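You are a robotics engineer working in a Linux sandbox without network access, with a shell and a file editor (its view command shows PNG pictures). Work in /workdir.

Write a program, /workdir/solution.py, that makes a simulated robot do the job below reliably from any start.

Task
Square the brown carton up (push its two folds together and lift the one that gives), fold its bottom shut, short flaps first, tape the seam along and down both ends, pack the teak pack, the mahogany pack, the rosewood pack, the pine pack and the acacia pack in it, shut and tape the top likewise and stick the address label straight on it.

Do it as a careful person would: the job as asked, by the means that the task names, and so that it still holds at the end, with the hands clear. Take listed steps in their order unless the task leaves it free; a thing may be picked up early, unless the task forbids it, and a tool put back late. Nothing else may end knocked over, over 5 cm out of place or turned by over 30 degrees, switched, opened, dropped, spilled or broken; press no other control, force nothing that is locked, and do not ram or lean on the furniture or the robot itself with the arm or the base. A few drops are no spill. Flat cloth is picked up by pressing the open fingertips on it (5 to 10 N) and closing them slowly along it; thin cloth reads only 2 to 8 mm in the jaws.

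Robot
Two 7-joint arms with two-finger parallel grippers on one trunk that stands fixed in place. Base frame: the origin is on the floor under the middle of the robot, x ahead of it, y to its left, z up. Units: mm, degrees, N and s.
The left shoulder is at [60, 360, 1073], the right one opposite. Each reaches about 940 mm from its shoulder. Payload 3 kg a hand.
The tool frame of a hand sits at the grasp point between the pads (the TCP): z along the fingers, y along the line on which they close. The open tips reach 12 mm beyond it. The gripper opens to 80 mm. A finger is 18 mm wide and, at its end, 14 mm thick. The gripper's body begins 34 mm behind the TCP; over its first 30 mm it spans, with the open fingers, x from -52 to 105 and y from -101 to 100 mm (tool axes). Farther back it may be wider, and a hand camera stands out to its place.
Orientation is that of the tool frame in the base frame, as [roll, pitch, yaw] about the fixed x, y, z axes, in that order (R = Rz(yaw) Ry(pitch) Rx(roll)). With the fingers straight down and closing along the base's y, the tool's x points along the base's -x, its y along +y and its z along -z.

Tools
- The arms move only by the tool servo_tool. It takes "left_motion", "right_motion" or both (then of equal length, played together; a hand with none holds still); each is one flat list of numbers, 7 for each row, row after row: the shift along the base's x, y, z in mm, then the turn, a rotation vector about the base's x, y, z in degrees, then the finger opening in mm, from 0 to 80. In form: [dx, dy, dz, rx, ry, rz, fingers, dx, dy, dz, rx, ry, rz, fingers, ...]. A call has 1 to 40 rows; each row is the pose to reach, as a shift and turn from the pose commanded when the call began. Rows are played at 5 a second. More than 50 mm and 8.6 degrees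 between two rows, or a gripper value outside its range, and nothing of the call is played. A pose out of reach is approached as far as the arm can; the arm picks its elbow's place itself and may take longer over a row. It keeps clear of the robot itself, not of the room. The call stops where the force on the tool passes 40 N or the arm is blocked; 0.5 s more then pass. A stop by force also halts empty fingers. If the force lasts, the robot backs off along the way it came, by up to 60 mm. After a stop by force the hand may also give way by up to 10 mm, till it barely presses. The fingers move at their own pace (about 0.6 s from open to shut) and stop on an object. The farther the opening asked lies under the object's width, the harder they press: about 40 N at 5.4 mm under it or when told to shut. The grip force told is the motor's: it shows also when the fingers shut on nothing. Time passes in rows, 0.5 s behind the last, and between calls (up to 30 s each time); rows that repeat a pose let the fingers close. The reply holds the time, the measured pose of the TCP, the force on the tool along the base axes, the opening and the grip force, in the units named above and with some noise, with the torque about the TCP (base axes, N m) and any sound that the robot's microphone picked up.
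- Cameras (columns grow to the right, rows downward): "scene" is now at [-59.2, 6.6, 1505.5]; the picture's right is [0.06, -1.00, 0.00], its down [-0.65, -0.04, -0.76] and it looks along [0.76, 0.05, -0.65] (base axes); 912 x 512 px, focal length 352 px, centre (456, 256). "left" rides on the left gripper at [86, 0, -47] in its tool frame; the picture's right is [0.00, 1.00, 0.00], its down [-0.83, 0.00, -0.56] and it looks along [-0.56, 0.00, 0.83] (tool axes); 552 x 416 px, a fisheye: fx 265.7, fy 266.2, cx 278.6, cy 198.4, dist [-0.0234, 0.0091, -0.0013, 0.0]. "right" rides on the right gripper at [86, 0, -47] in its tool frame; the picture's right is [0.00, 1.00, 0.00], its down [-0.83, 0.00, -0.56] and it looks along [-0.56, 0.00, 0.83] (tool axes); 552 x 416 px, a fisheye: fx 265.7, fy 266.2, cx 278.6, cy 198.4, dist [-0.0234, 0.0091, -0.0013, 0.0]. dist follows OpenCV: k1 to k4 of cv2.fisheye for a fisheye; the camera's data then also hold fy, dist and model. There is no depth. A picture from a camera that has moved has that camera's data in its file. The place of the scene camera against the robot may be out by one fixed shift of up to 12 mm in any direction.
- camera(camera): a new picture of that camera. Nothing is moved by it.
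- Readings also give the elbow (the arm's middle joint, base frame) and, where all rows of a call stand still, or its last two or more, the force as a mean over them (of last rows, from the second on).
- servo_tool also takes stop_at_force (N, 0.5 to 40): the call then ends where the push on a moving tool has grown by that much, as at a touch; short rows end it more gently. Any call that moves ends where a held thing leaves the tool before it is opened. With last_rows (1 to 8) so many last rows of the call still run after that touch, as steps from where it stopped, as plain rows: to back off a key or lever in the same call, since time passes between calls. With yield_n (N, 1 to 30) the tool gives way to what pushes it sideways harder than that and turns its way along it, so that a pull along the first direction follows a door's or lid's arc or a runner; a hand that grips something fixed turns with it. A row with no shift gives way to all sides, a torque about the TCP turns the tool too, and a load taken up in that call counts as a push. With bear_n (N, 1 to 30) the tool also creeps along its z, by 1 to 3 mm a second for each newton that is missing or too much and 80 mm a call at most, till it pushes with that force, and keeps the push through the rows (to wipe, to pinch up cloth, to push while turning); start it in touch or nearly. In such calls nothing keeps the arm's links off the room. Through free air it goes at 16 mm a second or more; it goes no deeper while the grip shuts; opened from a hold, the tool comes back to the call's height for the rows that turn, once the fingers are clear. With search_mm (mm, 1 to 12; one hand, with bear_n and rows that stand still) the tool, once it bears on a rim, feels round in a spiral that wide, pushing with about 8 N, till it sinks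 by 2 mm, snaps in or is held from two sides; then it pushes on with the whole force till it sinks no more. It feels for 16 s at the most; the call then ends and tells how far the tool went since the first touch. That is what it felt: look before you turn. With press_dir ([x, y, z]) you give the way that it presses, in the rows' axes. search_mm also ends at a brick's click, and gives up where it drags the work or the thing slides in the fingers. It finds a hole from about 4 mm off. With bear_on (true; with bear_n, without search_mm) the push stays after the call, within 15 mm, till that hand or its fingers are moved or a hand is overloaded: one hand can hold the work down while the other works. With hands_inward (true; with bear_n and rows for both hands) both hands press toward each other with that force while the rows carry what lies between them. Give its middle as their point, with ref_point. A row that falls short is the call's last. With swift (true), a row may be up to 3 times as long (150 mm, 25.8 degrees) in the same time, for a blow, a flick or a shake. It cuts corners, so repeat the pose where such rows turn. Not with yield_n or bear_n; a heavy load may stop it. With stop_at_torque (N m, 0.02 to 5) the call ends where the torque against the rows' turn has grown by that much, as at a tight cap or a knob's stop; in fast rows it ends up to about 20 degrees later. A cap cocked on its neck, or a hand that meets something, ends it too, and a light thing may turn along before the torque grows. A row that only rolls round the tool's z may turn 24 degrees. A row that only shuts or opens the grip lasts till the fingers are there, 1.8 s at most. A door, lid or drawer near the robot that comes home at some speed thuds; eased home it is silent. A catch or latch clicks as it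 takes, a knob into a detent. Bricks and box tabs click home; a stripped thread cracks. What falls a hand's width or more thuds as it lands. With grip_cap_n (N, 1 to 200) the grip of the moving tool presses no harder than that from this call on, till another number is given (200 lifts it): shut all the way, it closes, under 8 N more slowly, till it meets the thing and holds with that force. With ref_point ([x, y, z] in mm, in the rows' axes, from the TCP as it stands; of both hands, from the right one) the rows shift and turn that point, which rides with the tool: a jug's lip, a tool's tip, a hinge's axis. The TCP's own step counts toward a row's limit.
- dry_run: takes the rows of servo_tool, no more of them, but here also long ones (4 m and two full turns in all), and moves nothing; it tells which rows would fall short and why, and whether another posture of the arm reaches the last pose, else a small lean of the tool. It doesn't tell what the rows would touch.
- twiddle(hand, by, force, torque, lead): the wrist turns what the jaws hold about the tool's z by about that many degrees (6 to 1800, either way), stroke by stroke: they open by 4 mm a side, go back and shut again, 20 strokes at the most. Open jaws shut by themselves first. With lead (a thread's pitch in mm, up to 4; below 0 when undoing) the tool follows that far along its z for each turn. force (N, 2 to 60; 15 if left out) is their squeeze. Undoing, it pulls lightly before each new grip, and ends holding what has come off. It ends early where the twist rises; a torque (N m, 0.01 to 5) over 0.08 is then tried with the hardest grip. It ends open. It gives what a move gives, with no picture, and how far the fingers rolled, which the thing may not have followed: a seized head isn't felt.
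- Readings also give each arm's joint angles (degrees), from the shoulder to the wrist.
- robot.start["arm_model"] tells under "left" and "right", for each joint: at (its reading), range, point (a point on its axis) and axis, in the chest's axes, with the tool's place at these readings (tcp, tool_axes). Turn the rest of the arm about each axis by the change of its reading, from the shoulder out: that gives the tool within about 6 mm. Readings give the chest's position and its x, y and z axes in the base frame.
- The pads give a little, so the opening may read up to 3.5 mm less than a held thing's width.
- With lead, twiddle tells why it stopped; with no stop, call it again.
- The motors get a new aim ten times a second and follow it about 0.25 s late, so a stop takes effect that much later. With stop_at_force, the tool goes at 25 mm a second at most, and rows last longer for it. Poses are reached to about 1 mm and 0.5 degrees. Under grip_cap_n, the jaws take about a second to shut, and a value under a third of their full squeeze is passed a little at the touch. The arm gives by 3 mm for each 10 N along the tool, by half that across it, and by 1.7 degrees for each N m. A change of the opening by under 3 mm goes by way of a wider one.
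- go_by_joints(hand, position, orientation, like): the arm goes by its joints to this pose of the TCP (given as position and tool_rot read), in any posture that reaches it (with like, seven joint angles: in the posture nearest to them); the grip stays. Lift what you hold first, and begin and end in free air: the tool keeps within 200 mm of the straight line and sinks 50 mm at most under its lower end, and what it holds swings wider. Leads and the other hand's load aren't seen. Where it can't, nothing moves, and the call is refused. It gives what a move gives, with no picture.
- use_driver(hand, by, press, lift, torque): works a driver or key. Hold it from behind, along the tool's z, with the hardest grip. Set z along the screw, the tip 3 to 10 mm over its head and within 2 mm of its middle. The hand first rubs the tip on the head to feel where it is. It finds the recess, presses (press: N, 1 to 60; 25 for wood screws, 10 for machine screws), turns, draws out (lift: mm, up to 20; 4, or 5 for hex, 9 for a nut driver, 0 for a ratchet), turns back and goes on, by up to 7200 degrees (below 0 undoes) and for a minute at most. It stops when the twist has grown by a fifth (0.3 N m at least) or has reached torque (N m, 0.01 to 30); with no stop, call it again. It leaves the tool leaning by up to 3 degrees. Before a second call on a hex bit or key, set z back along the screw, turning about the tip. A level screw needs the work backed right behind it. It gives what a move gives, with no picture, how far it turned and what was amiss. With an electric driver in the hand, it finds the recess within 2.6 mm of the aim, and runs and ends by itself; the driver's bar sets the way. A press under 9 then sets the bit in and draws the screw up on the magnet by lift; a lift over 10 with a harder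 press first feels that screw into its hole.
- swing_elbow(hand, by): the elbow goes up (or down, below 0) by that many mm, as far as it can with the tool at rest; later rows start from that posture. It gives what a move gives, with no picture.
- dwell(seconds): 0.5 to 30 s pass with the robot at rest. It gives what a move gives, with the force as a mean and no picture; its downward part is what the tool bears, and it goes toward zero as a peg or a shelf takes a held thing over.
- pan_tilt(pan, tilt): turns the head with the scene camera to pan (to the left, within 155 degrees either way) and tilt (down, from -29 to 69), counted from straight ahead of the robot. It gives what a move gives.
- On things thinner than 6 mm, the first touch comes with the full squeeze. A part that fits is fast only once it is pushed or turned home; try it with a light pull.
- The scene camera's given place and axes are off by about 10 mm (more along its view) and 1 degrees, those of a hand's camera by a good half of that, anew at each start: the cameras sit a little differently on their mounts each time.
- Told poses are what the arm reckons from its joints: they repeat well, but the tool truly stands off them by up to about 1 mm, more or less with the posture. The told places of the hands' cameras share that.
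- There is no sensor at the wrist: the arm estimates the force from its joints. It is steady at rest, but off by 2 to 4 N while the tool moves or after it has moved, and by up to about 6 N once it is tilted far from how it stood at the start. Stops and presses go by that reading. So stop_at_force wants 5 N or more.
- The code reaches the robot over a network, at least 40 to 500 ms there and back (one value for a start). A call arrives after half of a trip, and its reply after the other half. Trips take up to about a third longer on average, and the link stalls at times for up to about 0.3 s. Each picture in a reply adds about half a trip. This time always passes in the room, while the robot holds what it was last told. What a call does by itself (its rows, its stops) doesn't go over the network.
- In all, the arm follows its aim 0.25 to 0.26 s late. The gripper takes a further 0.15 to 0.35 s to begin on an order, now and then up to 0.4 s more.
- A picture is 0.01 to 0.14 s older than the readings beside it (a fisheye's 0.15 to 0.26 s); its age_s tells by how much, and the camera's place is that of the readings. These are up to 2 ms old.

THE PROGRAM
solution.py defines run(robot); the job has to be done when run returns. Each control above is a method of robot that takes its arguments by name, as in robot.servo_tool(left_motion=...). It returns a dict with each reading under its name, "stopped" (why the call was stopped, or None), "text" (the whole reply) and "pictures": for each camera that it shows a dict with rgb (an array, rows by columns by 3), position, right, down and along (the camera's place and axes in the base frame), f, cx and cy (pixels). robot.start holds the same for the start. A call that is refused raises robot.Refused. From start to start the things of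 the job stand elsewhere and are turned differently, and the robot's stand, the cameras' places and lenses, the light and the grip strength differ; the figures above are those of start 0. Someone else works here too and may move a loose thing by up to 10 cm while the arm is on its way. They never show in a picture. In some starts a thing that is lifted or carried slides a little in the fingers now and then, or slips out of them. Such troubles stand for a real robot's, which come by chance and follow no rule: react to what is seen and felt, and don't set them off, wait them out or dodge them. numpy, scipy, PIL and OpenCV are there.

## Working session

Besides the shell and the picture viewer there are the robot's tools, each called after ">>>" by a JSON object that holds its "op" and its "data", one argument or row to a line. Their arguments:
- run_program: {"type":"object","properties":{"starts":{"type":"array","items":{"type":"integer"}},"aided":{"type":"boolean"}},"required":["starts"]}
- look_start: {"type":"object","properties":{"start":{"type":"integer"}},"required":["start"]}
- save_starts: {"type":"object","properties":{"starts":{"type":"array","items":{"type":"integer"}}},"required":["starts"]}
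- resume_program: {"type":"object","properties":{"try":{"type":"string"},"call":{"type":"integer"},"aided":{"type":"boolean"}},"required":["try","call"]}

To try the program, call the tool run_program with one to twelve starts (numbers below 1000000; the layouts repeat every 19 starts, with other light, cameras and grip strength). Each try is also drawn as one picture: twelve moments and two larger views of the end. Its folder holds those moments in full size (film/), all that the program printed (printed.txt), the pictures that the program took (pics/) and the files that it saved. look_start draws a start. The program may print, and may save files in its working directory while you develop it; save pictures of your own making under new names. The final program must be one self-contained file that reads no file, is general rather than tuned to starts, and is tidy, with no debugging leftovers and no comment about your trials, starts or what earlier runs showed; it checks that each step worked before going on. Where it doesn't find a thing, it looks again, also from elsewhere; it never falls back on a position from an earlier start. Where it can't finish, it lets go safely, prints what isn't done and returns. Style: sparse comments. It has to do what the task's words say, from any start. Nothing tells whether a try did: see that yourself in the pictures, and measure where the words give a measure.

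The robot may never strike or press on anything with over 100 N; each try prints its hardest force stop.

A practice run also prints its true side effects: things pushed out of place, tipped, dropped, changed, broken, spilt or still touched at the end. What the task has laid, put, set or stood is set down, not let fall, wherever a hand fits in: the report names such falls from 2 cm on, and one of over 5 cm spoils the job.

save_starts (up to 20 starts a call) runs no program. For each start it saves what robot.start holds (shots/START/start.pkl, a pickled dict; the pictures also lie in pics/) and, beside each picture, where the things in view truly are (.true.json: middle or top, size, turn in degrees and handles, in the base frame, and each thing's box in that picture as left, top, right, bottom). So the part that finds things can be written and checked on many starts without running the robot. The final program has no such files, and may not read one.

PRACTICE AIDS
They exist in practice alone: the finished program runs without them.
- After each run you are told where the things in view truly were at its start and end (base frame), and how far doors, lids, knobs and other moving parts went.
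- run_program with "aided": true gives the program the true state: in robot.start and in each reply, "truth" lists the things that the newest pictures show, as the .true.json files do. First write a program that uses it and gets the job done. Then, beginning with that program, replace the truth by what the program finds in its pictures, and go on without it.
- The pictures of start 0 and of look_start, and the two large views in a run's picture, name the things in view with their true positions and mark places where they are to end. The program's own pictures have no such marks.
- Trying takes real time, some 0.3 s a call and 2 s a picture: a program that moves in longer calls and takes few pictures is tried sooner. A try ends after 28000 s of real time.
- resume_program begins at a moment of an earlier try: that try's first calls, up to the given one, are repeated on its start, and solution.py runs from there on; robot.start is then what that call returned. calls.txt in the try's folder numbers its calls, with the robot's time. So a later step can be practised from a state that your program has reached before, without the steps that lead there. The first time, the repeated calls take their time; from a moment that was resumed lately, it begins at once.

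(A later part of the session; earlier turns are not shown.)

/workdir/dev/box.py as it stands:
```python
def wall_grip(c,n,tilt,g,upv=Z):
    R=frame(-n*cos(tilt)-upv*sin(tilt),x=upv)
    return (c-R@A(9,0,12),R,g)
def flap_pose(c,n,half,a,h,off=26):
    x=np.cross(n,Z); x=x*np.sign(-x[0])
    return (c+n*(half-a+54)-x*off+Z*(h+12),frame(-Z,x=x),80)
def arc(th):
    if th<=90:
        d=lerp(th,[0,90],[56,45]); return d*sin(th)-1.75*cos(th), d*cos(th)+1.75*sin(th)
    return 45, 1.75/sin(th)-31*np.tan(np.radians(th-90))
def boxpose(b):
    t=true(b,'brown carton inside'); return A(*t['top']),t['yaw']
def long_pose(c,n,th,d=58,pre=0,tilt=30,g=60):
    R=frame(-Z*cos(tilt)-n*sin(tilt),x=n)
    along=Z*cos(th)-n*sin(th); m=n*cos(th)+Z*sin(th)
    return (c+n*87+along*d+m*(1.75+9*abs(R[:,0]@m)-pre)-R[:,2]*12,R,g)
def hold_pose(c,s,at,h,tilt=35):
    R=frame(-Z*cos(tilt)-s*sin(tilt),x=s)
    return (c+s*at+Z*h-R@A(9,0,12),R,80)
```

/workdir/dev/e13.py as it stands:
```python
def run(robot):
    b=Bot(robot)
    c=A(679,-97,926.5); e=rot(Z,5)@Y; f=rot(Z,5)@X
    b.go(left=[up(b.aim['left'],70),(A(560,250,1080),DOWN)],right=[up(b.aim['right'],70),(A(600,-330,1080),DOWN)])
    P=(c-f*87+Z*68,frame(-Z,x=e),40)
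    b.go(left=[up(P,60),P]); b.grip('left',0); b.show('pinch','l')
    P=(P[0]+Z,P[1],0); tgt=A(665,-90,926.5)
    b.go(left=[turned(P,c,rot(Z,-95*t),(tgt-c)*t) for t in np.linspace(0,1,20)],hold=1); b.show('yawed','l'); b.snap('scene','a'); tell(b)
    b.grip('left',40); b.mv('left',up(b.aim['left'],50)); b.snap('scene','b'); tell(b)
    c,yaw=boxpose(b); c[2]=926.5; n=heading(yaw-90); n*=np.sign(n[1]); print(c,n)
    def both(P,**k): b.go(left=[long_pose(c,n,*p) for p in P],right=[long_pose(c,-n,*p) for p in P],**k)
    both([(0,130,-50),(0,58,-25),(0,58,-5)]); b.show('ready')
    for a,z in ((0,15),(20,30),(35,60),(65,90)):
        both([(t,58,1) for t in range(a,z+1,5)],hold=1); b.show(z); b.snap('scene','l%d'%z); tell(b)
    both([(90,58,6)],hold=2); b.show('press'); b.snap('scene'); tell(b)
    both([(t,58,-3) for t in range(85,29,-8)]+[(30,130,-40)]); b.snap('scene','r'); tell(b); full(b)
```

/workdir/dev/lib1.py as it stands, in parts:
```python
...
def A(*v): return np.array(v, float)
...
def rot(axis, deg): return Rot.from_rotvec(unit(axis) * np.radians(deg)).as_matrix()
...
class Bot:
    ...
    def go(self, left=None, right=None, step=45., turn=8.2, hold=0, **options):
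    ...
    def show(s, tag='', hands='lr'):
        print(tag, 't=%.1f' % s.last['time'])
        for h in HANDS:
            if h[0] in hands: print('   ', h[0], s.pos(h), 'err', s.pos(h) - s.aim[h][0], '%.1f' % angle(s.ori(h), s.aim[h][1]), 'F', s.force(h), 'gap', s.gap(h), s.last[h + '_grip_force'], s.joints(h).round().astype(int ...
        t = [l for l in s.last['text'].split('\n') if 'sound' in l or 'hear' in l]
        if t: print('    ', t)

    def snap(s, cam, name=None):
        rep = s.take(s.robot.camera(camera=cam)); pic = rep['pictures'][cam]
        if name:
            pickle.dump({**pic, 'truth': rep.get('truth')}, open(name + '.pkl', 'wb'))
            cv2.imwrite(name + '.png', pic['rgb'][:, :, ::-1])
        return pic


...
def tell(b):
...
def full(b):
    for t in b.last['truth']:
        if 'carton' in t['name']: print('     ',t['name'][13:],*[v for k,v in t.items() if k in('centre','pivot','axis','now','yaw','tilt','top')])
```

View /workdir/pics/m.png

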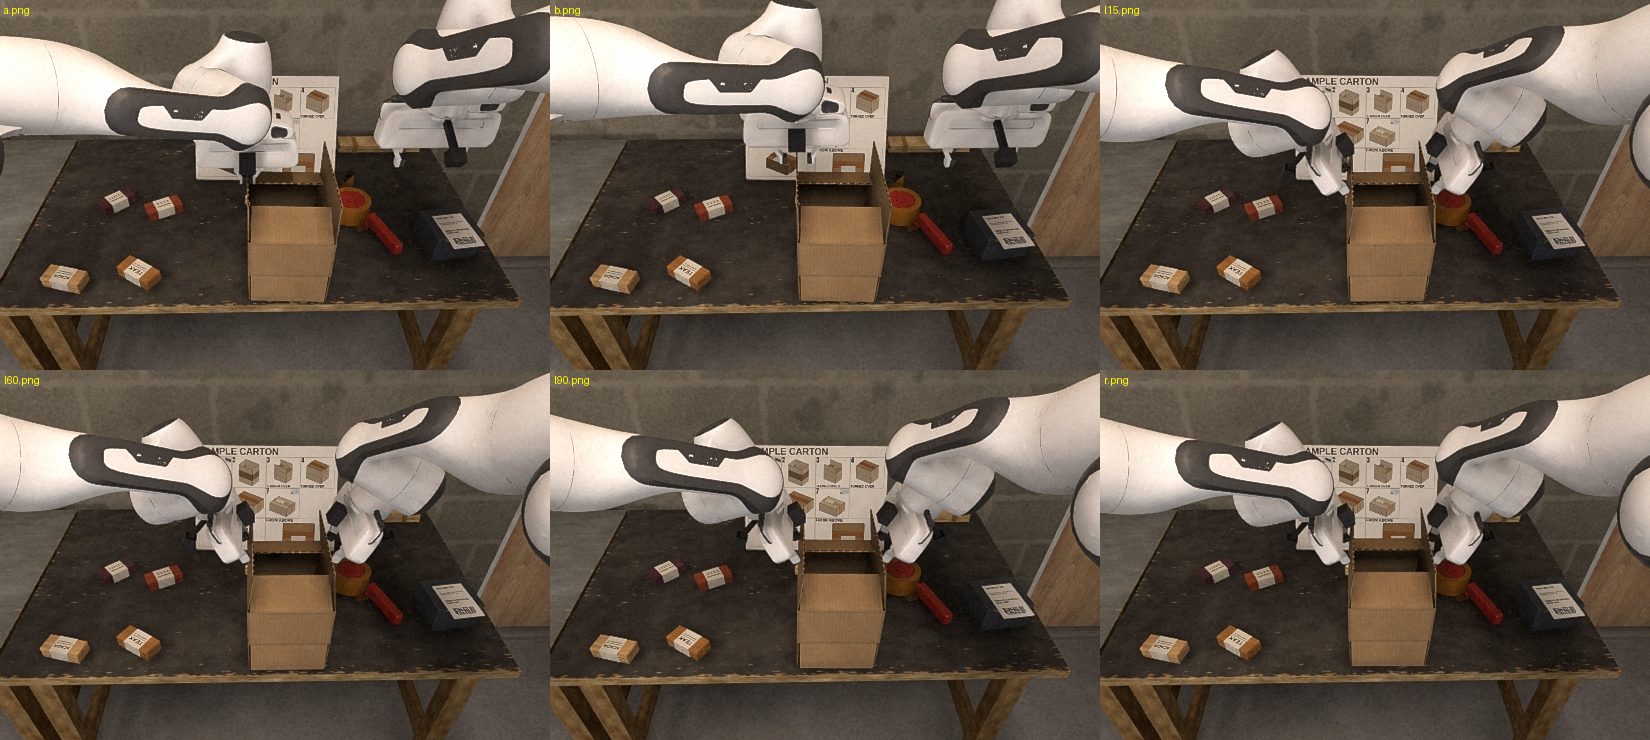

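```bash
cd /workdir/dev
cat > e12.py <<'EOF'
def run(robot):
    b=Bot(robot)
    c=A(679,-98,923); e=rot(Z,5)@Y
    def both(P,**k): b.go(left=[flap_pose(c,e,121.5,*p) for p in P],right=[flap_pose(c,-e,121.5,*p) for p in P],**k)
    dn=[(42,20),(45,0),(45,-29)]; rel=[(45,0),(42,35)]
    both(dn,step=15,hold=1); b.snap('scene'); tell(b)
    both(rel,step=15,hold=1); b.snap('scene'); tell(b)
    both((dn+rel)*3,step=20,hold=1); b.snap('scene'); tell(b)
    both(dn,step=15,hold=1); b.robot.dwell(seconds=15); b.snap('scene'); tell(b)
    both(rel,step=15,hold=1); b.snap('scene'); tell(b)
    b.robot.dwell(seconds=8); b.snap('scene'); tell(b)
EOF
cat lib1.py box.py e12.py > ../solution.py
```

```text
(no output)
```

>>> {"op": "resume_program", "data": {
  "try": "019_start10",
  "call": 57,
  "aided": true
}}

```text
start 10: the program ran to its end; ended at 139 s after 13 calls; force stops 0; side effects: none; picture: runs/022_start10/film.png
truly, at the start (base frame, mm): brown carton middle [659.0, 54.0, 742.0], turned -85.0 degrees; teak pack middle [621.0, 258.0, 754.0], turned 57.0 degrees; brown carton inside top [615.0, 50.0, 828.0], turned -85.0 degrees; mahogany pack middle [859.0, 233.0, 754.0], turned 117.0 degrees; rosewood pack middle [889.0, 369.0, 754.0], turned 131.0 degrees; pine pack middle [882.0, -46.0, 754.0], turned 58.0 degrees; acacia pack middle [605.0, 427.0, 754.0], turned 75.0 degrees; address label middle [688.0, -508.0, 815.0], turned -82.0 degrees; brown carton back bottom flap middle [580.0, -123.0, 752.0], turned to 0.0 degrees (shut 90.0, open 0.0); brown carton right bottom flap middle [587.0, -158.0, 745.0], turned to -0.0 degrees (shut 90.0, open 0.0); brown carton back wall middle [673.0, -115.0, 752.0], turned to 178.0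 degrees (shut 90.0, open 0.0); brown carton back top flap middle [767.0, -108.0, 752.0], turned to 0.0 degrees (shut 90.0, open 0.0); brown carton front bottom flap middle [566.0, 46.0, 742.0], turned to 0.0 degrees (shut 90.0, open 0.0); brown carton left bottom flap middle [567.0, 82.0, 749.0], turned to 0.0 degrees (shut 90.0, open 0.0); brown carton left wall middle [656.0, 89.0, 749.0], turned to 2.0 degrees (shut 90.0, open 0.0); red tape gun middle [807.0, -302.0, 769.0], turned 20.0 degrees
truly, at the end (base frame, mm): brown carton middle [592.0, -106.0, 876.0], turned -84.0 degrees; teak pack middle [621.0, 258.0, 754.0], turned 57.0 degrees; brown carton inside top [678.0, -97.0, 921.0], turned -84.0 degrees; mahogany pack middle [859.0, 233.0, 754.0], turned 117.0 degrees; rosewood pack middle [889.0, 369.0, 754.0], turned 131.0 degrees; acacia pack middle [605.0, 427.0, 754.0], turned 75.0 degrees; address label middle [688.0, -508.0, 815.0], turned -82.0 degrees; brown carton right bottom flap middle [688.0, -178.0, 931.0], turned to 80.3 degrees (shut 90.0, open 0.0); brown carton left bottom flap middle [669.0, -20.0, 930.0], turned to 80.4 degrees (shut 90.0, open 0.0); brown carton right wall middle [692.0, -220.0, 876.0], turned to 88.4 degrees (shut 90.0, open 0.0); brown carton left wall middle [665.0, 22.0, 876.0], turned to 88.4 degrees (shut 90.0, open 0.0); brown carton back bottom flap middle [765.0, -92.0, 970.0], turned to 0.0 degrees (shut 90.0, open 0.0); brown carton back wall middle [765.0, -92.0, 876.0], turned to 91.6 degrees (shut 90.0, open 0.0); brown carton front bottom flap middle [592.0, -106.0, 970.0], turned to 0.1 degrees (shut 90.0, open 0.0); brown carton right top flap middle [692.0, -220.0, 787.0], turned to -0.0 degrees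 (shut 90.0, open 0.0); brown carton left top flap middle [665.0, 22.0, 787.0], turned to -0.0 degrees (shut 90.0, open 0.0)
truly, parts that move: brown carton back bottom flap turns from 90 (shut) to 0 (open) degrees: 0 at the start, 0 to 0 on the way, 0 at the end; brown carton right bottom flap turns from 90 (shut) to 0 (open) degrees: -0 at the start, -0 to 132.6 on the way, 80.3 at the end; brown carton back wall turns from 90 (shut) to 0 (open) degrees: 178 at the start, 90.3 to 178 on the way, 91.6 at the end; brown carton back top flap turns from 90 (shut) to 0 (open) degrees: 0 at the start, 0 to 0 on the way, 0 at the end; brown carton front bottom flap turns from 90 (shut) to 0 (open) degrees: 0 at the start, 0 to 0.1 on the way, 0.1 at the end; brown carton left bottom flap turns from 90 (shut) to 0 (open) degrees: 0 at the start, 0 to 133.5 on the way, 80.4 at the end; brown carton left wall turns from 90 (shut) to 0 (open) degrees: 2 at the start, 2 to 89.7 on the way, 88.4 at the end; brown carton right wall turns from 90 (shut) to 0 (open) degrees: 89.7 at the start, 88.4 to 89.7 on the way, 88.4 at the end
    T: C [593.0, -105.0, 876.0] yaw -85.0 tilt 90; in [679.0, -97.0, 921.0] -85.0; left B 134; left wall 90; right B 133
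    T: C [593.0, -105.0, 876.0] yaw -85.0 tilt 90; in [679.0, -97.0, 921.0] -85.0; left B 75; left wall 89; right B 75
    T: C [593.0, -106.0, 876.0] yaw -84.0 tilt 90; in [679.0, -96.0, 921.0] -84.0; left B 75; left wall 89; right B 75
    T: C [593.0, -106.0, 876.0] yaw -84.0 tilt 90; in [679.0, -96.0, 921.0] -84.0; left B 133; left wall 89; right B 132
    T: C [592.0, -106.0, 876.0] yaw -84.0 tilt 90; in [678.0, -97.0, 921.0] -84.0; left B 80; left wall 88; right B 80
    T: C [592.0, -106.0, 876.0] yaw -84.0 tilt 90; in [678.0, -97.0, 921.0] -84.0; left B 80; left wall 88; right B 80
```

```bash
cd /workdir/dev; cat > e12.py <<'EOF'
def run(robot):
    b=Bot(robot)
    c=A(679,-98,923); e=rot(Z,5)@Y
    def both(P,**k): b.go(left=[flap_pose(c,e,121.5,*p) for p in P],right=[flap_pose(c,-e,121.5,*p) for p in P],**k)
    dn=[(42,20),(45,0),(45,-29)]; rel=[(45,0),(42,35)]
    for s in (30,30):
        both(dn,step=15,hold=1); b.robot.dwell(seconds=s); b.snap('scene'); tell(b)
        both(rel,step=15,hold=1); b.snap('scene'); tell(b)
EOF
cat lib1.py box.py e12.py > ../solution.py
```

```text
(no output)
```

>>> {"op": "resume_program", "data": {
  "try": "019_start10",
  "call": 57,
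  "aided": true
}}

```text
start 10: the program ran to its end; ended at 169 s after 10 calls; force stops 0; side effects: none; picture: runs/023_start10/film.png
truly, at the start (base frame, mm): brown carton middle [659.0, 54.0, 742.0], turned -85.0 degrees; teak pack middle [621.0, 258.0, 754.0], turned 57.0 degrees; brown carton inside top [615.0, 50.0, 828.0], turned -85.0 degrees; mahogany pack middle [859.0, 233.0, 754.0], turned 117.0 degrees; rosewood pack middle [889.0, 369.0, 754.0], turned 131.0 degrees; pine pack middle [882.0, -46.0, 754.0], turned 58.0 degrees; acacia pack middle [605.0, 427.0, 754.0], turned 75.0 degrees; address label middle [688.0, -508.0, 815.0], turned -82.0 degrees; brown carton back bottom flap middle [580.0, -123.0, 752.0], turned to 0.0 degrees (shut 90.0, open 0.0); brown carton right bottom flap middle [587.0, -158.0, 745.0], turned to -0.0 degrees (shut 90.0, open 0.0); brown carton back wall middle [673.0, -115.0, 752.0], turned to 178.0 degrees (shut 90.0, open 0.0); brown carton back top flap middle [767.0, -108.0, 752.0], turned to 0.0 degrees (shut 90.0, open 0.0); brown carton front bottom flap middle [566.0, 46.0, 742.0], turned to 0.0 degrees (shut 90.0, open 0.0); brown carton left bottom flap middle [567.0, 82.0, 749.0], turned to 0.0 degrees (shut 90.0, open 0.0); brown carton left wall middle [656.0, 89.0, 749.0], turned to 2.0 degrees (shut 90.0, open 0.0); red tape gun middle [807.0, -302.0, 769.0], turned 20.0 degrees
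truly, at the end (base frame, mm): brown carton middle [592.0, -105.0, 876.0], turned -85.0 degrees; teak pack middle [621.0, 258.0, 754.0], turned 57.0 degrees; brown carton inside top [679.0, -97.0, 921.0], turned -85.0 degrees; mahogany pack middle [859.0, 233.0, 754.0], turned 117.0 degrees; rosewood pack middle [889.0, 369.0, 754.0], turned 131.0 degrees; acacia pack middle [605.0, 427.0, 754.0], turned 75.0 degrees; address label middle [688.0, -508.0, 815.0], turned -82.0 degrees; brown carton right bottom flap middle [686.0, -177.0, 930.0], turned to 81.4 degrees (shut 90.0, open 0.0); brown carton left bottom flap middle [672.0, -19.0, 930.0], turned to 81.2 degrees (shut 90.0, open 0.0); brown carton right wall middle [690.0, -219.0, 876.0], turned to 89.3 degrees (shut 90.0, open 0.0); brown carton left wall middle [668.0, 24.0, 876.0], turned to 89.3 degrees (shut 90.0, open 0.0); brown carton back bottom flap middle [766.0, -91.0, 970.0], turned to 0.0 degrees (shut 90.0, open 0.0); brown carton back wall middle [766.0, -91.0, 876.0], turned to 90.7 degrees (shut 90.0, open 0.0); brown carton front bottom flap middle [592.0, -105.0, 970.0], turned to 0.1 degrees (shut 90.0, open 0.0); brown carton right top flap middle [690.0, -219.0, 787.0], turned to -0.0 degrees (shut 90.0, open 0.0); brown carton left top flap middle [668.0, 24.0, 787.0], turned to -0.0 degrees (shut 90.0, open 0.0)
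truly, parts that move: brown carton back bottom flap turns from 90 (shut) to 0 (open) degrees: 0 at the start, 0 to 0 on the way, 0 at the end; brown carton right bottom flap turns from 90 (shut) to 0 (open) degrees: -0 at the start, -0 to 134.1 on the way, 81.4 at the end; brown carton back wall turns from 90 (shut) to 0 (open) degrees: 178 at the start, 90.3 to 178 on the way, 90.7 at the end; brown carton back top flap turns from 90 (shut) to 0 (open) degrees: 0 at the start, 0 to 0 on the way, 0 at the end; brown carton front bottom flap turns from 90 (shut) to 0 (open) degrees: 0 at the start, 0 to 0.1 on the way, 0.1 at the end; brown carton left bottom flap turns from 90 (shut) to 0 (open) degrees: 0 at the start, 0 to 133.8 on the way, 81.2 at the end; brown carton left wall turns from 90 (shut) to 0 (open) degrees: 2 at the start, 2 to 89.7 on the way, 89.3 at the end; brown carton right wall turns from 90 (shut) to 0 (open) degrees: 89.7 at the start, 89.2 to 89.7 on the way, 89.3 at the end
    T: C [593.0, -105.0, 876.0] yaw -85.0 tilt 90; in [679.0, -97.0, 921.0] -85.0; left B 134; left wall 90; right B 134
    T: C [592.0, -105.0, 876.0] yaw -85.0 tilt 90; in [679.0, -97.0, 921.0] -85.0; left B 81; left wall 89; right B 81
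    T: C [593.0, -105.0, 876.0] yaw -85.0 tilt 90; in [679.0, -97.0, 921.0] -85.0; left B 134; left wall 89; right B 134
    T: C [592.0, -105.0, 876.0] yaw -85.0 tilt 90; in [679.0, -97.0, 921.0] -85.0; left B 81; left wall 89; right B 81
```

```bash
cd /workdir/dev
python3 - <<'EOF'
s=open('e13.py').read()
s=s.replace("""    for a,z in ((0,15),(20,30),(35,60),(65,90)):
        both([(t,58,1) for t in range(a,z+1,5)],hold=1); b.show(z); b.snap('scene','l%d'%z); tell(b)""","""    for a,z in ((0,15),(20,25),(30,30),(35,60),(65,90)):
        why=both([(t,58,1) for t in range(a,z+1,5)],hold=1); b.show(z); b.snap('scene','l%d'%z); tell(b)
        if why: return""").replace("def both(P,**k): b.go","def both(P,**k): return b.go").replace("; full(b)","")
open('e13.py','w').write(s)
EOF
cat lib1.py box.py e13.py > ../solution.py
```

```text
(no output)
```

>>> {"op": "resume_program", "data": {
  "try": "023_start10",
  "call": 67,
  "aided": true
}}

```text
start 10: the program ran to its end; ended at 195 s after 17 calls; force stops 1, the hardest at 49 N; side effects: sample carton back bottom is still touched; sample carton front bottom is still touched; picture: runs/024_start10/film.png
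truly, at the start (base frame, mm): brown carton middle [659.0, 54.0, 742.0], turned -85.0 degrees; teak pack middle [621.0, 258.0, 754.0], turned 57.0 degrees; brown carton inside top [615.0, 50.0, 828.0], turned -85.0 degrees; mahogany pack middle [859.0, 233.0, 754.0], turned 117.0 degrees; rosewood pack middle [889.0, 369.0, 754.0], turned 131.0 degrees; pine pack middle [882.0, -46.0, 754.0], turned 58.0 degrees; acacia pack middle [605.0, 427.0, 754.0], turned 75.0 degrees; address label middle [688.0, -508.0, 815.0], turned -82.0 degrees; brown carton back bottom flap middle [580.0, -123.0, 752.0], turned to 0.0 degrees (shut 90.0, open 0.0); brown carton right bottom flap middle [587.0, -158.0, 745.0], turned to -0.0 degrees (shut 90.0, open 0.0); brown carton back wall middle [673.0, -115.0, 752.0], turned to 178.0 degrees (shut 90.0, open 0.0); brown carton back top flap middle [767.0, -108.0, 752.0], turned to 0.0 degrees (shut 90.0, open 0.0); brown carton front bottom flap middle [566.0, 46.0, 742.0], turned to 0.0 degrees (shut 90.0, open 0.0); brown carton left bottom flap middle [567.0, 82.0, 749.0], turned to 0.0 degrees (shut 90.0, open 0.0); brown carton left wall middle [656.0, 89.0, 749.0], turned to 2.0 degrees (shut 90.0, open 0.0); red tape gun middle [807.0, -302.0, 769.0], turned 20.0 degrees
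truly, at the end (base frame, mm): brown carton middle [669.0, -4.0, 876.0], turned -180.0 degrees; teak pack middle [621.0, 258.0, 754.0], turned 57.0 degrees; brown carton inside top [669.0, -91.0, 921.0], turned -180.0 degrees; mahogany pack middle [859.0, 233.0, 754.0], turned 117.0 degrees; rosewood pack middle [889.0, 369.0, 754.0], turned 131.0 degrees; acacia pack middle [605.0, 427.0, 754.0], turned 75.0 degrees; address label middle [688.0, -508.0, 815.0], turned -82.0 degrees; brown carton front bottom flap middle [669.0, -19.0, 968.0], turned to 20.5 degrees (shut 90.0, open 0.0); brown carton back bottom flap middle [669.0, -162.0, 968.0], turned to 20.5 degrees (shut 90.0, open 0.0); brown carton back wall middle [669.0, -178.0, 876.0], turned to 90.1 degrees (shut 90.0, open 0.0); brown carton left bottom flap middle [748.0, -91.0, 929.0], turned to 82.8 degrees (shut 90.0, open 0.0); brown carton right bottom flap middle [590.0, -91.0, 928.0], turned to 83.0 degrees (shut 90.0, open 0.0); brown carton left wall middle [791.0, -90.0, 876.0], turned to 89.9 degrees (shut 90.0, open 0.0); brown carton right wall middle [547.0, -91.0, 876.0], turned to 89.9 degrees (shut 90.0, open 0.0); brown carton front top flap middle [669.0, -4.0, 783.0], turned to -0.0 degrees (shut 90.0, open 0.0); brown carton back top flap middle [669.0, -177.0, 783.0], turned to 1.3 degrees (shut 90.0, open 0.0)
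truly, parts that move: brown carton back bottom flap turns from 90 (shut) to 0 (open) degrees: 0 at the start, 0 to 20.8 on the way, 20.5 at the end; brown carton right bottom flap turns from 90 (shut) to 0 (open) degrees: -0 at the start, -0 to 134.1 on the way, 83 at the end; brown carton back wall turns from 90 (shut) to 0 (open) degrees: 178 at the start, 90.1 to 178 on the way, 90.1 at the end; brown carton back top flap turns from 90 (shut) to 0 (open) degrees: 0 at the start, 0 to 1.4 on the way, 1.3 at the end; brown carton front bottom flap turns from 90 (shut) to 0 (open) degrees: 0 at the start, -0.1 to 20.8 on the way, 20.5 at the end; brown carton left bottom flap turns from 90 (shut) to 0 (open) degrees: 0 at the start, 0 to 133.8 on the way, 82.8 at the end; brown carton left wall turns from 90 (shut) to 0 (open) degrees: 2 at the start, 2 to 89.9 on the way, 89.9 at the end; brown carton right wall turns from 90 (shut) to 0 (open) degrees: 89.7 at the start, 87.7 to 89.9 on the way, 89.9 at the end
C [664.0, -2.0, 877.0] yaw -179.0 tilt 90; front T 1; in [665.0, -89.0, 921.0] -179.0; left B 81; left wall 88; right B 81
    T: C [665.0, -2.0, 876.0] yaw -179.0 tilt 90; front T 1; in [665.0, -89.0, 921.0] -179.0; left B 81; left wall 88; right B 81
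[665.  -89.  926.5] [-0.  1.  0.]
ready t=188.5
    l [663.2  18.  995.2] err [ 0.1 -0.5  0.3] 0.3 F [ 1.9 -1.9  2.1] gap 60.3 0.0 [-18  34  50 103   3  40 -68] [567.  67. -75.]
    r [ 667.2 -196.8  995.3] err [ 0.3 -0.3  0.4] 0.3 F [-1.   0.   3.1] gap 60.1 0.1 [   3   17    6  110   36   54 -104] [534.  74. -92.]
15 t=190.2
    l [664.1  -1.4 994.6] err [ 0.6  2.8 -0.2] 0.3 F [-0.6  6.2  0.6] gap 60.6 0.9 [-15  35  48 101   1  40 -66] [577.  67. -73.]
    r [ 667.3 -176.4  995.3] err [ 0.8 -2.6  0.5] 0.4 F [-0.3 -6.7  4. ] gap 59.8 0.1 [   8   18    3  109   36   53 -102] [536.  73. -90.]
    T: C [664.0, -2.0, 877.0] yaw -179.0 tilt 90; back B 14; back T 1; front B 13; front T 1; in [665.0, -89.0, 921.0] -179.0; left B 81; left wall 90; right B 82
25 t=191.8
    l [664.8  -7.7 993.2] err [1.1 7.5 1.2] 0.6 F [-1.1 13.5  4.4] gap 60.6 1.1 [-14  36  48 100   1  40 -65] [580.  67. -73.]
    r [ 668.6 -171.3  993.9] err [ 2.3 -8.5  1.9] 0.8 F [  0.3 -16.1   4.2] gap 59.8 0.1 [   8   18    4  109   36   53 -102] [537.  73. -89.]
    T: C [665.0, -3.0, 876.0] yaw -180.0 tilt 90; back B 19; back T 1; front B 19; front T 1; in [665.0, -89.0, 921.0] -180.0; left B 82; left wall 90; right B 82
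30 t=193.2
    l [665.9 -10.3 992.6] err [ 2.1 10.2  2.9] 0.6 F [-3.  19.4  8.6] gap 60.6 1.0 [-13  36  48  99   1  41 -65] [583.  67. -73.]
    r [ 669.5 -169.8  993.4] err [  3.3 -12.3   3.7] 0.8 F [ -1.4 -21.5   8.6] gap 59.8 0.1 [   8   18    4  109   36   53 -101] [538.  73. -89.]
    T: C [666.0, -3.0, 876.0] yaw -180.0 tilt 90; back B 21; back T 1; front B 21; front T 1; in [666.0, -90.0, 921.0] -180.0; left B 83; left wall 90; right B 83
  STOP stopped in row 4 (left hand): the force on the tool passed its limit at 49 N (the readings are from after the stop); the commanded pose is now the measured one []
60 t=194.8
    l [669.  -11.2 992.7] err [0. 0. 0.] 0.0 F [-0.8  7.3  5.5] gap 60.6 0.2 [-13  37  47  98   0  41 -65] [587.  68. -73.]
    r [ 672.  -170.6  993.6] err [0. 0. 0.] 0.0 F [-3.  -7.1  8.3] gap 59.8 0.1 [   8   19    4  108   36   53 -101] [540.  73. -89.]
    T: C [669.0, -4.0, 876.0] yaw -180.0 tilt 90; back B 20; back T 1; front B 20; in [669.0, -91.0, 921.0] -180.0; left B 83; left wall 90; right B 83
```

```bash
cd /workdir; d=$(ls -d runs/*|tail -1); sed -n 10,22p $d/printed.txt | cut -c1-190
```

```text
    r [ 667.2 -196.8  995.3] err [ 0.3 -0.3  0.4] 0.3 F [-1.   0.   3.1] gap 60.1 0.1 [   3   17    6  110   36   54 -104] [534.  74. -92.]
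15 t=190.2
    l [664.1  -1.4 994.6] err [ 0.6  2.8 -0.2] 0.3 F [-0.6  6.2  0.6] gap 60.6 0.9 [-15  35  48 101   1  40 -66] [577.  67. -73.]
    r [ 667.3 -176.4  995.3] err [ 0.8 -2.6  0.5] 0.4 F [-0.3 -6.7  4. ] gap 59.8 0.1 [   8   18    3  109   36   53 -102] [536.  73. -90.]
    T: C [664.0, -2.0, 877.0] yaw -179.0 tilt 90; back B 14; back T 1; front B 13; front T 1; in [665.0, -89.0, 921.0] -179.0; left B 81; left wall 90; right B 82
25 t=191.8
    l [664.8  -7.7 993.2] err [1.1 7.5 1.2] 0.6 F [-1.1 13.5  4.4] gap 60.6 1.1 [-14  36  48 100   1  40 -65] [580.  67. -73.]
    r [ 668.6 -171.3  993.9] err [ 2.3 -8.5  1.9] 0.8 F [  0.3 -16.1   4.2] gap 59.8 0.1 [   8   18    4  109   36   53 -102] [537.  73. -89.]
    T: C [665.0, -3.0, 876.0] yaw -180.0 tilt 90; back B 19; back T 1; front B 19; front T 1; in [665.0, -89.0, 921.0] -180.0; left B 82; left wall 90; right B 82
30 t=193.2
    l [665.9 -10.3 992.6] err [ 2.1 10.2  2.9] 0.6 F [-3.  19.4  8.6] gap 60.6 1.0 [-13  36  48  99   1  41 -65] [583.  67. -73.]
    r [ 669.5 -169.8  993.4] err [  3.3 -12.3   3.7] 0.8 F [ -1.4 -21.5   8.6] gap 59.8 0.1 [   8   18    4  109   36   53 -101] [538.  73. -89.]
    T: C [666.0, -3.0, 876.0] yaw -180.0 tilt 90; back B 21; back T 1; front B 21; front T 1; in [666.0, -90.0, 921.0] -180.0; left B 83; left wall 90; right B 83
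```

```bash
cd /workdir/dev
python3 - <<'EOF'
s=open('e13.py').read()
s=s.replace("""    c=A(679,-97,926.5)""","""    c=A(679,-98,923); e=rot(Z,5)@Y
    P=[(42,20),(45,0),(45,-25),(42,-36),(37,-36),(37,-36),(37,-36),(37,-36),(45,-20),(45,0),(42,35)]
    b.go(left=[flap_pose(c,e,121.5,*p) for p in P],right=[flap_pose(c,-e,121.5,*p) for p in P],step=10); b.snap('scene'); print([t['now'] for t in b.last['truth'] if 'bottom' in t['name']])
    c=A(679,-97,926.5)""")
open('e14.py','w').write(s)
EOF
cat lib1.py box.py e14.py > ../solution.py
```

```text
(no output)
```

>>> {"op": "resume_program", "data": {
  "try": "019_start10",
  "call": 57,
  "aided": true
}}

```text
start 10: the program ran to its end; ended at 131 s after 17 calls; force stops 1, the hardest at 41 N; side effects: sample carton back bottom is still touched; sample carton front bottom is still touched; picture: runs/025_start10/film.png
truly, at the start (base frame, mm): brown carton middle [659.0, 54.0, 742.0], turned -85.0 degrees; teak pack middle [621.0, 258.0, 754.0], turned 57.0 degrees; brown carton inside top [615.0, 50.0, 828.0], turned -85.0 degrees; mahogany pack middle [859.0, 233.0, 754.0], turned 117.0 degrees; rosewood pack middle [889.0, 369.0, 754.0], turned 131.0 degrees; pine pack middle [882.0, -46.0, 754.0], turned 58.0 degrees; acacia pack middle [605.0, 427.0, 754.0], turned 75.0 degrees; address label middle [688.0, -508.0, 815.0], turned -82.0 degrees; brown carton back bottom flap middle [580.0, -123.0, 752.0], turned to 0.0 degrees (shut 90.0, open 0.0); brown carton right bottom flap middle [587.0, -158.0, 745.0], turned to -0.0 degrees (shut 90.0, open 0.0); brown carton back wall middle [673.0, -115.0, 752.0], turned to 178.0 degrees (shut 90.0, open 0.0); brown carton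 back top flap middle [767.0, -108.0, 752.0], turned to 0.0 degrees (shut 90.0, open 0.0); brown carton front bottom flap middle [566.0, 46.0, 742.0], turned to 0.0 degrees (shut 90.0, open 0.0); brown carton left bottom flap middle [567.0, 82.0, 749.0], turned to 0.0 degrees (shut 90.0, open 0.0); brown carton left wall middle [656.0, 89.0, 749.0], turned to 2.0 degrees (shut 90.0, open 0.0); red tape gun middle [807.0, -302.0, 769.0], turned 20.0 degrees
truly, at the end (base frame, mm): brown carton middle [669.0, -2.0, 876.0], turned 179.0 degrees; teak pack middle [621.0, 258.0, 754.0], turned 57.0 degrees; brown carton inside top [668.0, -89.0, 921.0], turned 179.0 degrees; mahogany pack middle [859.0, 233.0, 754.0], turned 117.0 degrees; rosewood pack middle [889.0, 369.0, 754.0], turned 131.0 degrees; acacia pack middle [605.0, 427.0, 754.0], turned 75.0 degrees; address label middle [688.0, -508.0, 815.0], turned -82.0 degrees; brown carton front bottom flap middle [669.0, -11.0, 969.0], turned to 11.7 degrees (shut 90.0, open 0.0); brown carton back bottom flap middle [667.0, -168.0, 969.0], turned to 11.6 degrees (shut 90.0, open 0.0); brown carton back wall middle [667.0, -176.0, 876.0], turned to 90.1 degrees (shut 90.0, open 0.0); brown carton left bottom flap middle [748.0, -90.0, 932.0], turned to 78.1 degrees (shut 90.0, open 0.0); brown carton right bottom flap middle [589.0, -88.0, 932.0], turned to 78.3 degrees (shut 90.0, open 0.0); brown carton left wall middle [790.0, -91.0, 876.0], turned to 89.9 degrees (shut 90.0, open 0.0); brown carton right wall middle [546.0, -88.0, 876.0], turned to 89.9 degrees (shut 90.0, open 0.0); brown carton front top flap middle [669.0, -3.0, 783.0], turned to 0.1 degrees (shut 90.0, open 0.0); brown carton back top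 flap middle [667.0, -175.0, 783.0], turned to 1.3 degrees (shut 90.0, open 0.0)
truly, parts that move: brown carton back bottom flap turns from 90 (shut) to 0 (open) degrees: 0 at the start, 0 to 12.9 on the way, 11.6 at the end; brown carton right bottom flap turns from 90 (shut) to 0 (open) degrees: -0 at the start, -0 to 78.6 on the way, 78.3 at the end; brown carton back wall turns from 90 (shut) to 0 (open) degrees: 178 at the start, 90.1 to 178 on the way, 90.1 at the end; brown carton back top flap turns from 90 (shut) to 0 (open) degrees: 0 at the start, 0 to 1.3 on the way, 1.3 at the end; brown carton front bottom flap turns from 90 (shut) to 0 (open) degrees: 0 at the start, -0.3 to 12.9 on the way, 11.7 at the end; brown carton left bottom flap turns from 90 (shut) to 0 (open) degrees: 0 at the start, 0 to 78.5 on the way, 78.1 at the end; brown carton left wall turns from 90 (shut) to 0 (open) degrees: 2 at the start, 2 to 89.9 on the way, 89.9 at the end; brown carton right wall turns from 90 (shut) to 0 (open) degrees: 89.7 at the start, 87.7 to 89.9 on the way, 89.9 at the end
[78.3, 77.8, 0.0, 0.1]
pinch t=113.1
    l [ 592.1 -104.7  994.2] err [-0.2 -0.1 -0.3] 0.3 F [ 1.3 -0.3  0.6] gap 3.4 22.3 [ 14  38  36  83 -23  67 -32] [632.  88. -44.]
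yawed t=118.0
    l [665.5  -3.3 995. ] err [ 0.5 -0.3 -0.5] 0.1 F [ 1.5 -1.7 -0.6] gap 3.4 21.9 [  -5   43   50   83  -34   70 -131] [ 631.   88. -149.]
    T: C [666.0, -3.0, 877.0] yaw -180.0 tilt 90; front T 1; in [666.0, -90.0, 922.0] -180.0; left B 78; left wall 88; right B 78
    T: C [666.0, -2.0, 876.0] yaw -180.0 tilt 90; front T 1; in [666.0, -88.0, 921.0] -180.0; left B 78; left wall 88; right B 78
[666.  -88.  926.5] [-0.  1.  0.]
ready t=125.6
    l [665.9  19.7 994.5] err [-0.1  0.2 -0.4] 0.3 F [ 0.5 -0.2  1.9] gap 60.3 0.0 [-18  34  49 102   3  41 -69] [572.  68. -76.]
    r [ 666.  -195.2  994.7] err [ 0.   0.3 -0.2] 0.3 F [-0.7 -0.1  2.8] gap 60.1 0.1 [   4   17    6  111   36   53 -103] [531.  74. -91.]
15 t=127.3
    l [667.1   0.4 994.6] err [ 1.1  3.5 -0.2] 0.6 F [-0.7  7.4  0.7] gap 60.6 0.0 [-15  36  48 100   1  42 -67] [581.  68. -74.]
    r [ 667.4 -177.5  995.3] err [ 1.4 -4.6  0.5] 0.6 F [ 0.  -8.7  4.6] gap 60.1 0.0 [   5   17    6  110   36   52 -101] [533.  72. -89.]
    T: C [666.0, -2.0, 876.0] yaw 179.0 tilt 90; back B 12; back T 1; front B 12; front T 1; in [665.0, -88.0, 921.0] 179.0; left B 78; left wall 90; right B 78
25 t=128.8
    l [669.3  -1.2 994.6] err [ 3.3 13.   2.6] 0.9 F [-3.2 27.6  8. ] gap 61.1 1.7 [-14  36  48  99   1  42 -66] [584.  69. -74.]
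    r [ 669.3 -176.9  995.3] err [  3.3 -15.1   3.3] 0.9 F [ -2.1 -27.1   7.2] gap 59.8 0.0 [   8   18    3  110   36   52 -101] [535.  73. -89.]
    T: C [668.0, -2.0, 876.0] yaw 179.0 tilt 90; back B 13; back T 1; front B 13; front T 0; in [667.0, -89.0, 921.0] 179.0; left B 78; left wall 90; right B 79
  STOP stopped in row 2 (left hand): the force on the tool passed its limit at 41 N (the readings are from after the stop); the commanded pose is now the measured one []
30 t=130.3
    l [671.1  -0.2 994.9] err [0. 0. 0.] 0.0 F [0.1 2.9 1.6] gap 60.3 0.1 [-14  36  47  98   1  43 -67] [586.  69. -74.]
    r [ 670.4 -178.8  995.8] err [0. 0. 0.] 0.0 F [-4.4 -4.2  3.6] gap 60.1 0.1 [   8   18    3  109   36   52 -101] [536.  73. -89.]
    T: C [669.0, -2.0, 876.0] yaw 179.0 tilt 90; back B 12; back T 1; front B 12; in [668.0, -89.0, 921.0] 179.0; left B 78; left wall 90; right B 78
```

```bash
cd /workdir; d=$(ls -d runs/*|tail -1); head -30 $d/printed.txt | cut -c1-170
```

```text
[78.3, 77.8, 0.0, 0.1]
pinch t=113.1
    l [ 592.1 -104.7  994.2] err [-0.2 -0.1 -0.3] 0.3 F [ 1.3 -0.3  0.6] gap 3.4 22.3 [ 14  38  36  83 -23  67 -32] [632.  88. -44.]
yawed t=118.0
    l [665.5  -3.3 995. ] err [ 0.5 -0.3 -0.5] 0.1 F [ 1.5 -1.7 -0.6] gap 3.4 21.9 [  -5   43   50   83  -34   70 -131] [ 631.   88. -149.]
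    T: C [666.0, -3.0, 877.0] yaw -180.0 tilt 90; front T 1; in [666.0, -90.0, 922.0] -180.0; left B 78; left wall 88; right B 78
    T: C [666.0, -2.0, 876.0] yaw -180.0 tilt 90; front T 1; in [666.0, -88.0, 921.0] -180.0; left B 78; left wall 88; right B 78
[666.  -88.  926.5] [-0.  1.  0.]
ready t=125.6
    l [665.9  19.7 994.5] err [-0.1  0.2 -0.4] 0.3 F [ 0.5 -0.2  1.9] gap 60.3 0.0 [-18  34  49 102   3  41 -69] [572.  68. -76.]
    r [ 666.  -195.2  994.7] err [ 0.   0.3 -0.2] 0.3 F [-0.7 -0.1  2.8] gap 60.1 0.1 [   4   17    6  111   36   53 -103] [531.  74. -91.]
15 t=127.3
    l [667.1   0.4 994.6] err [ 1.1  3.5 -0.2] 0.6 F [-0.7  7.4  0.7] gap 60.6 0.0 [-15  36  48 100   1  42 -67] [581.  68. -74.]
    r [ 667.4 -177.5  995.3] err [ 1.4 -4.6  0.5] 0.6 F [ 0.  -8.7  4.6] gap 60.1 0.0 [   5   17    6  110   36   52 -101] [533.  72. -89.]
    T: C [666.0, -2.0, 876.0] yaw 179.0 tilt 90; back B 12; back T 1; front B 12; front T 1; in [665.0, -88.0, 921.0] 179.0; left B 78; left wall 90; right B 78
25 t=128.8
    l [669.3  -1.2 994.6] err [ 3.3 13.   2.6] 0.9 F [-3.2 27.6  8. ] gap 61.1 1.7 [-14  36  48  99   1  42 -66] [584.  69. -74.]
    r [ 669.3 -176.9  995.3] err [  3.3 -15.1   3.3] 0.9 F [ -2.1 -27.1   7.2] gap 59.8 0.0 [   8   18    3  110   36   52 -101] [535.  73. -89.]
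    T: C [668.0, -2.0, 876.0] yaw 179.0 tilt 90; back B 13; back T 1; front B 13; front T 0; in [667.0, -89.0, 921.0] 179.0; left B 78; left wall 90; right B 79
  STOP stopped in row 2 (left hand): the force on the tool passed its limit at 41 N (the readings are from after the stop); the commanded pose is now the measured one []
30 t=130.3
    l [671.1  -0.2 994.9] err [0. 0. 0.] 0.0 F [0.1 2.9 1.6] gap 60.3 0.1 [-14  36  47  98   1  43 -67] [586.  69. -74.]
    r [ 670.4 -178.8  995.8] err [0. 0. 0.] 0.0 F [-4.4 -4.2  3.6] gap 60.1 0.1 [   8   18    3  109   36   52 -101] [536.  73. -89.]
    T: C [669.0, -2.0, 876.0] yaw 179.0 tilt 90; back B 12; back T 1; front B 12; in [668.0, -89.0, 921.0] 179.0; left B 78; left wall 90; right B 78
```

```bash
cd /workdir; ls dev runs
```

```text
dev:
box.py
e1.py
e10.py
e11.py
e12.py
e13.py
e14.py
e2.py
e3.py
e4.py
e5.py
e6.py
e7.py
e8.py
e9.py
gun.py
kin.py
last.sh
lib0.py
lib1.py
mont.py
pp.sh
sq.py
tools.py

runs:
002_start6
003_start6
004_start6
005_start6
006_start10
007_start10
008_start10
009_start10
010_start10
011_start10
012_start10
013_start10
014_start10
015_start10
016_start10
017_start10
018_start10
019_start10
020_start10
021_start10
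022_start10
023_start10
024_start10
025_start10
```

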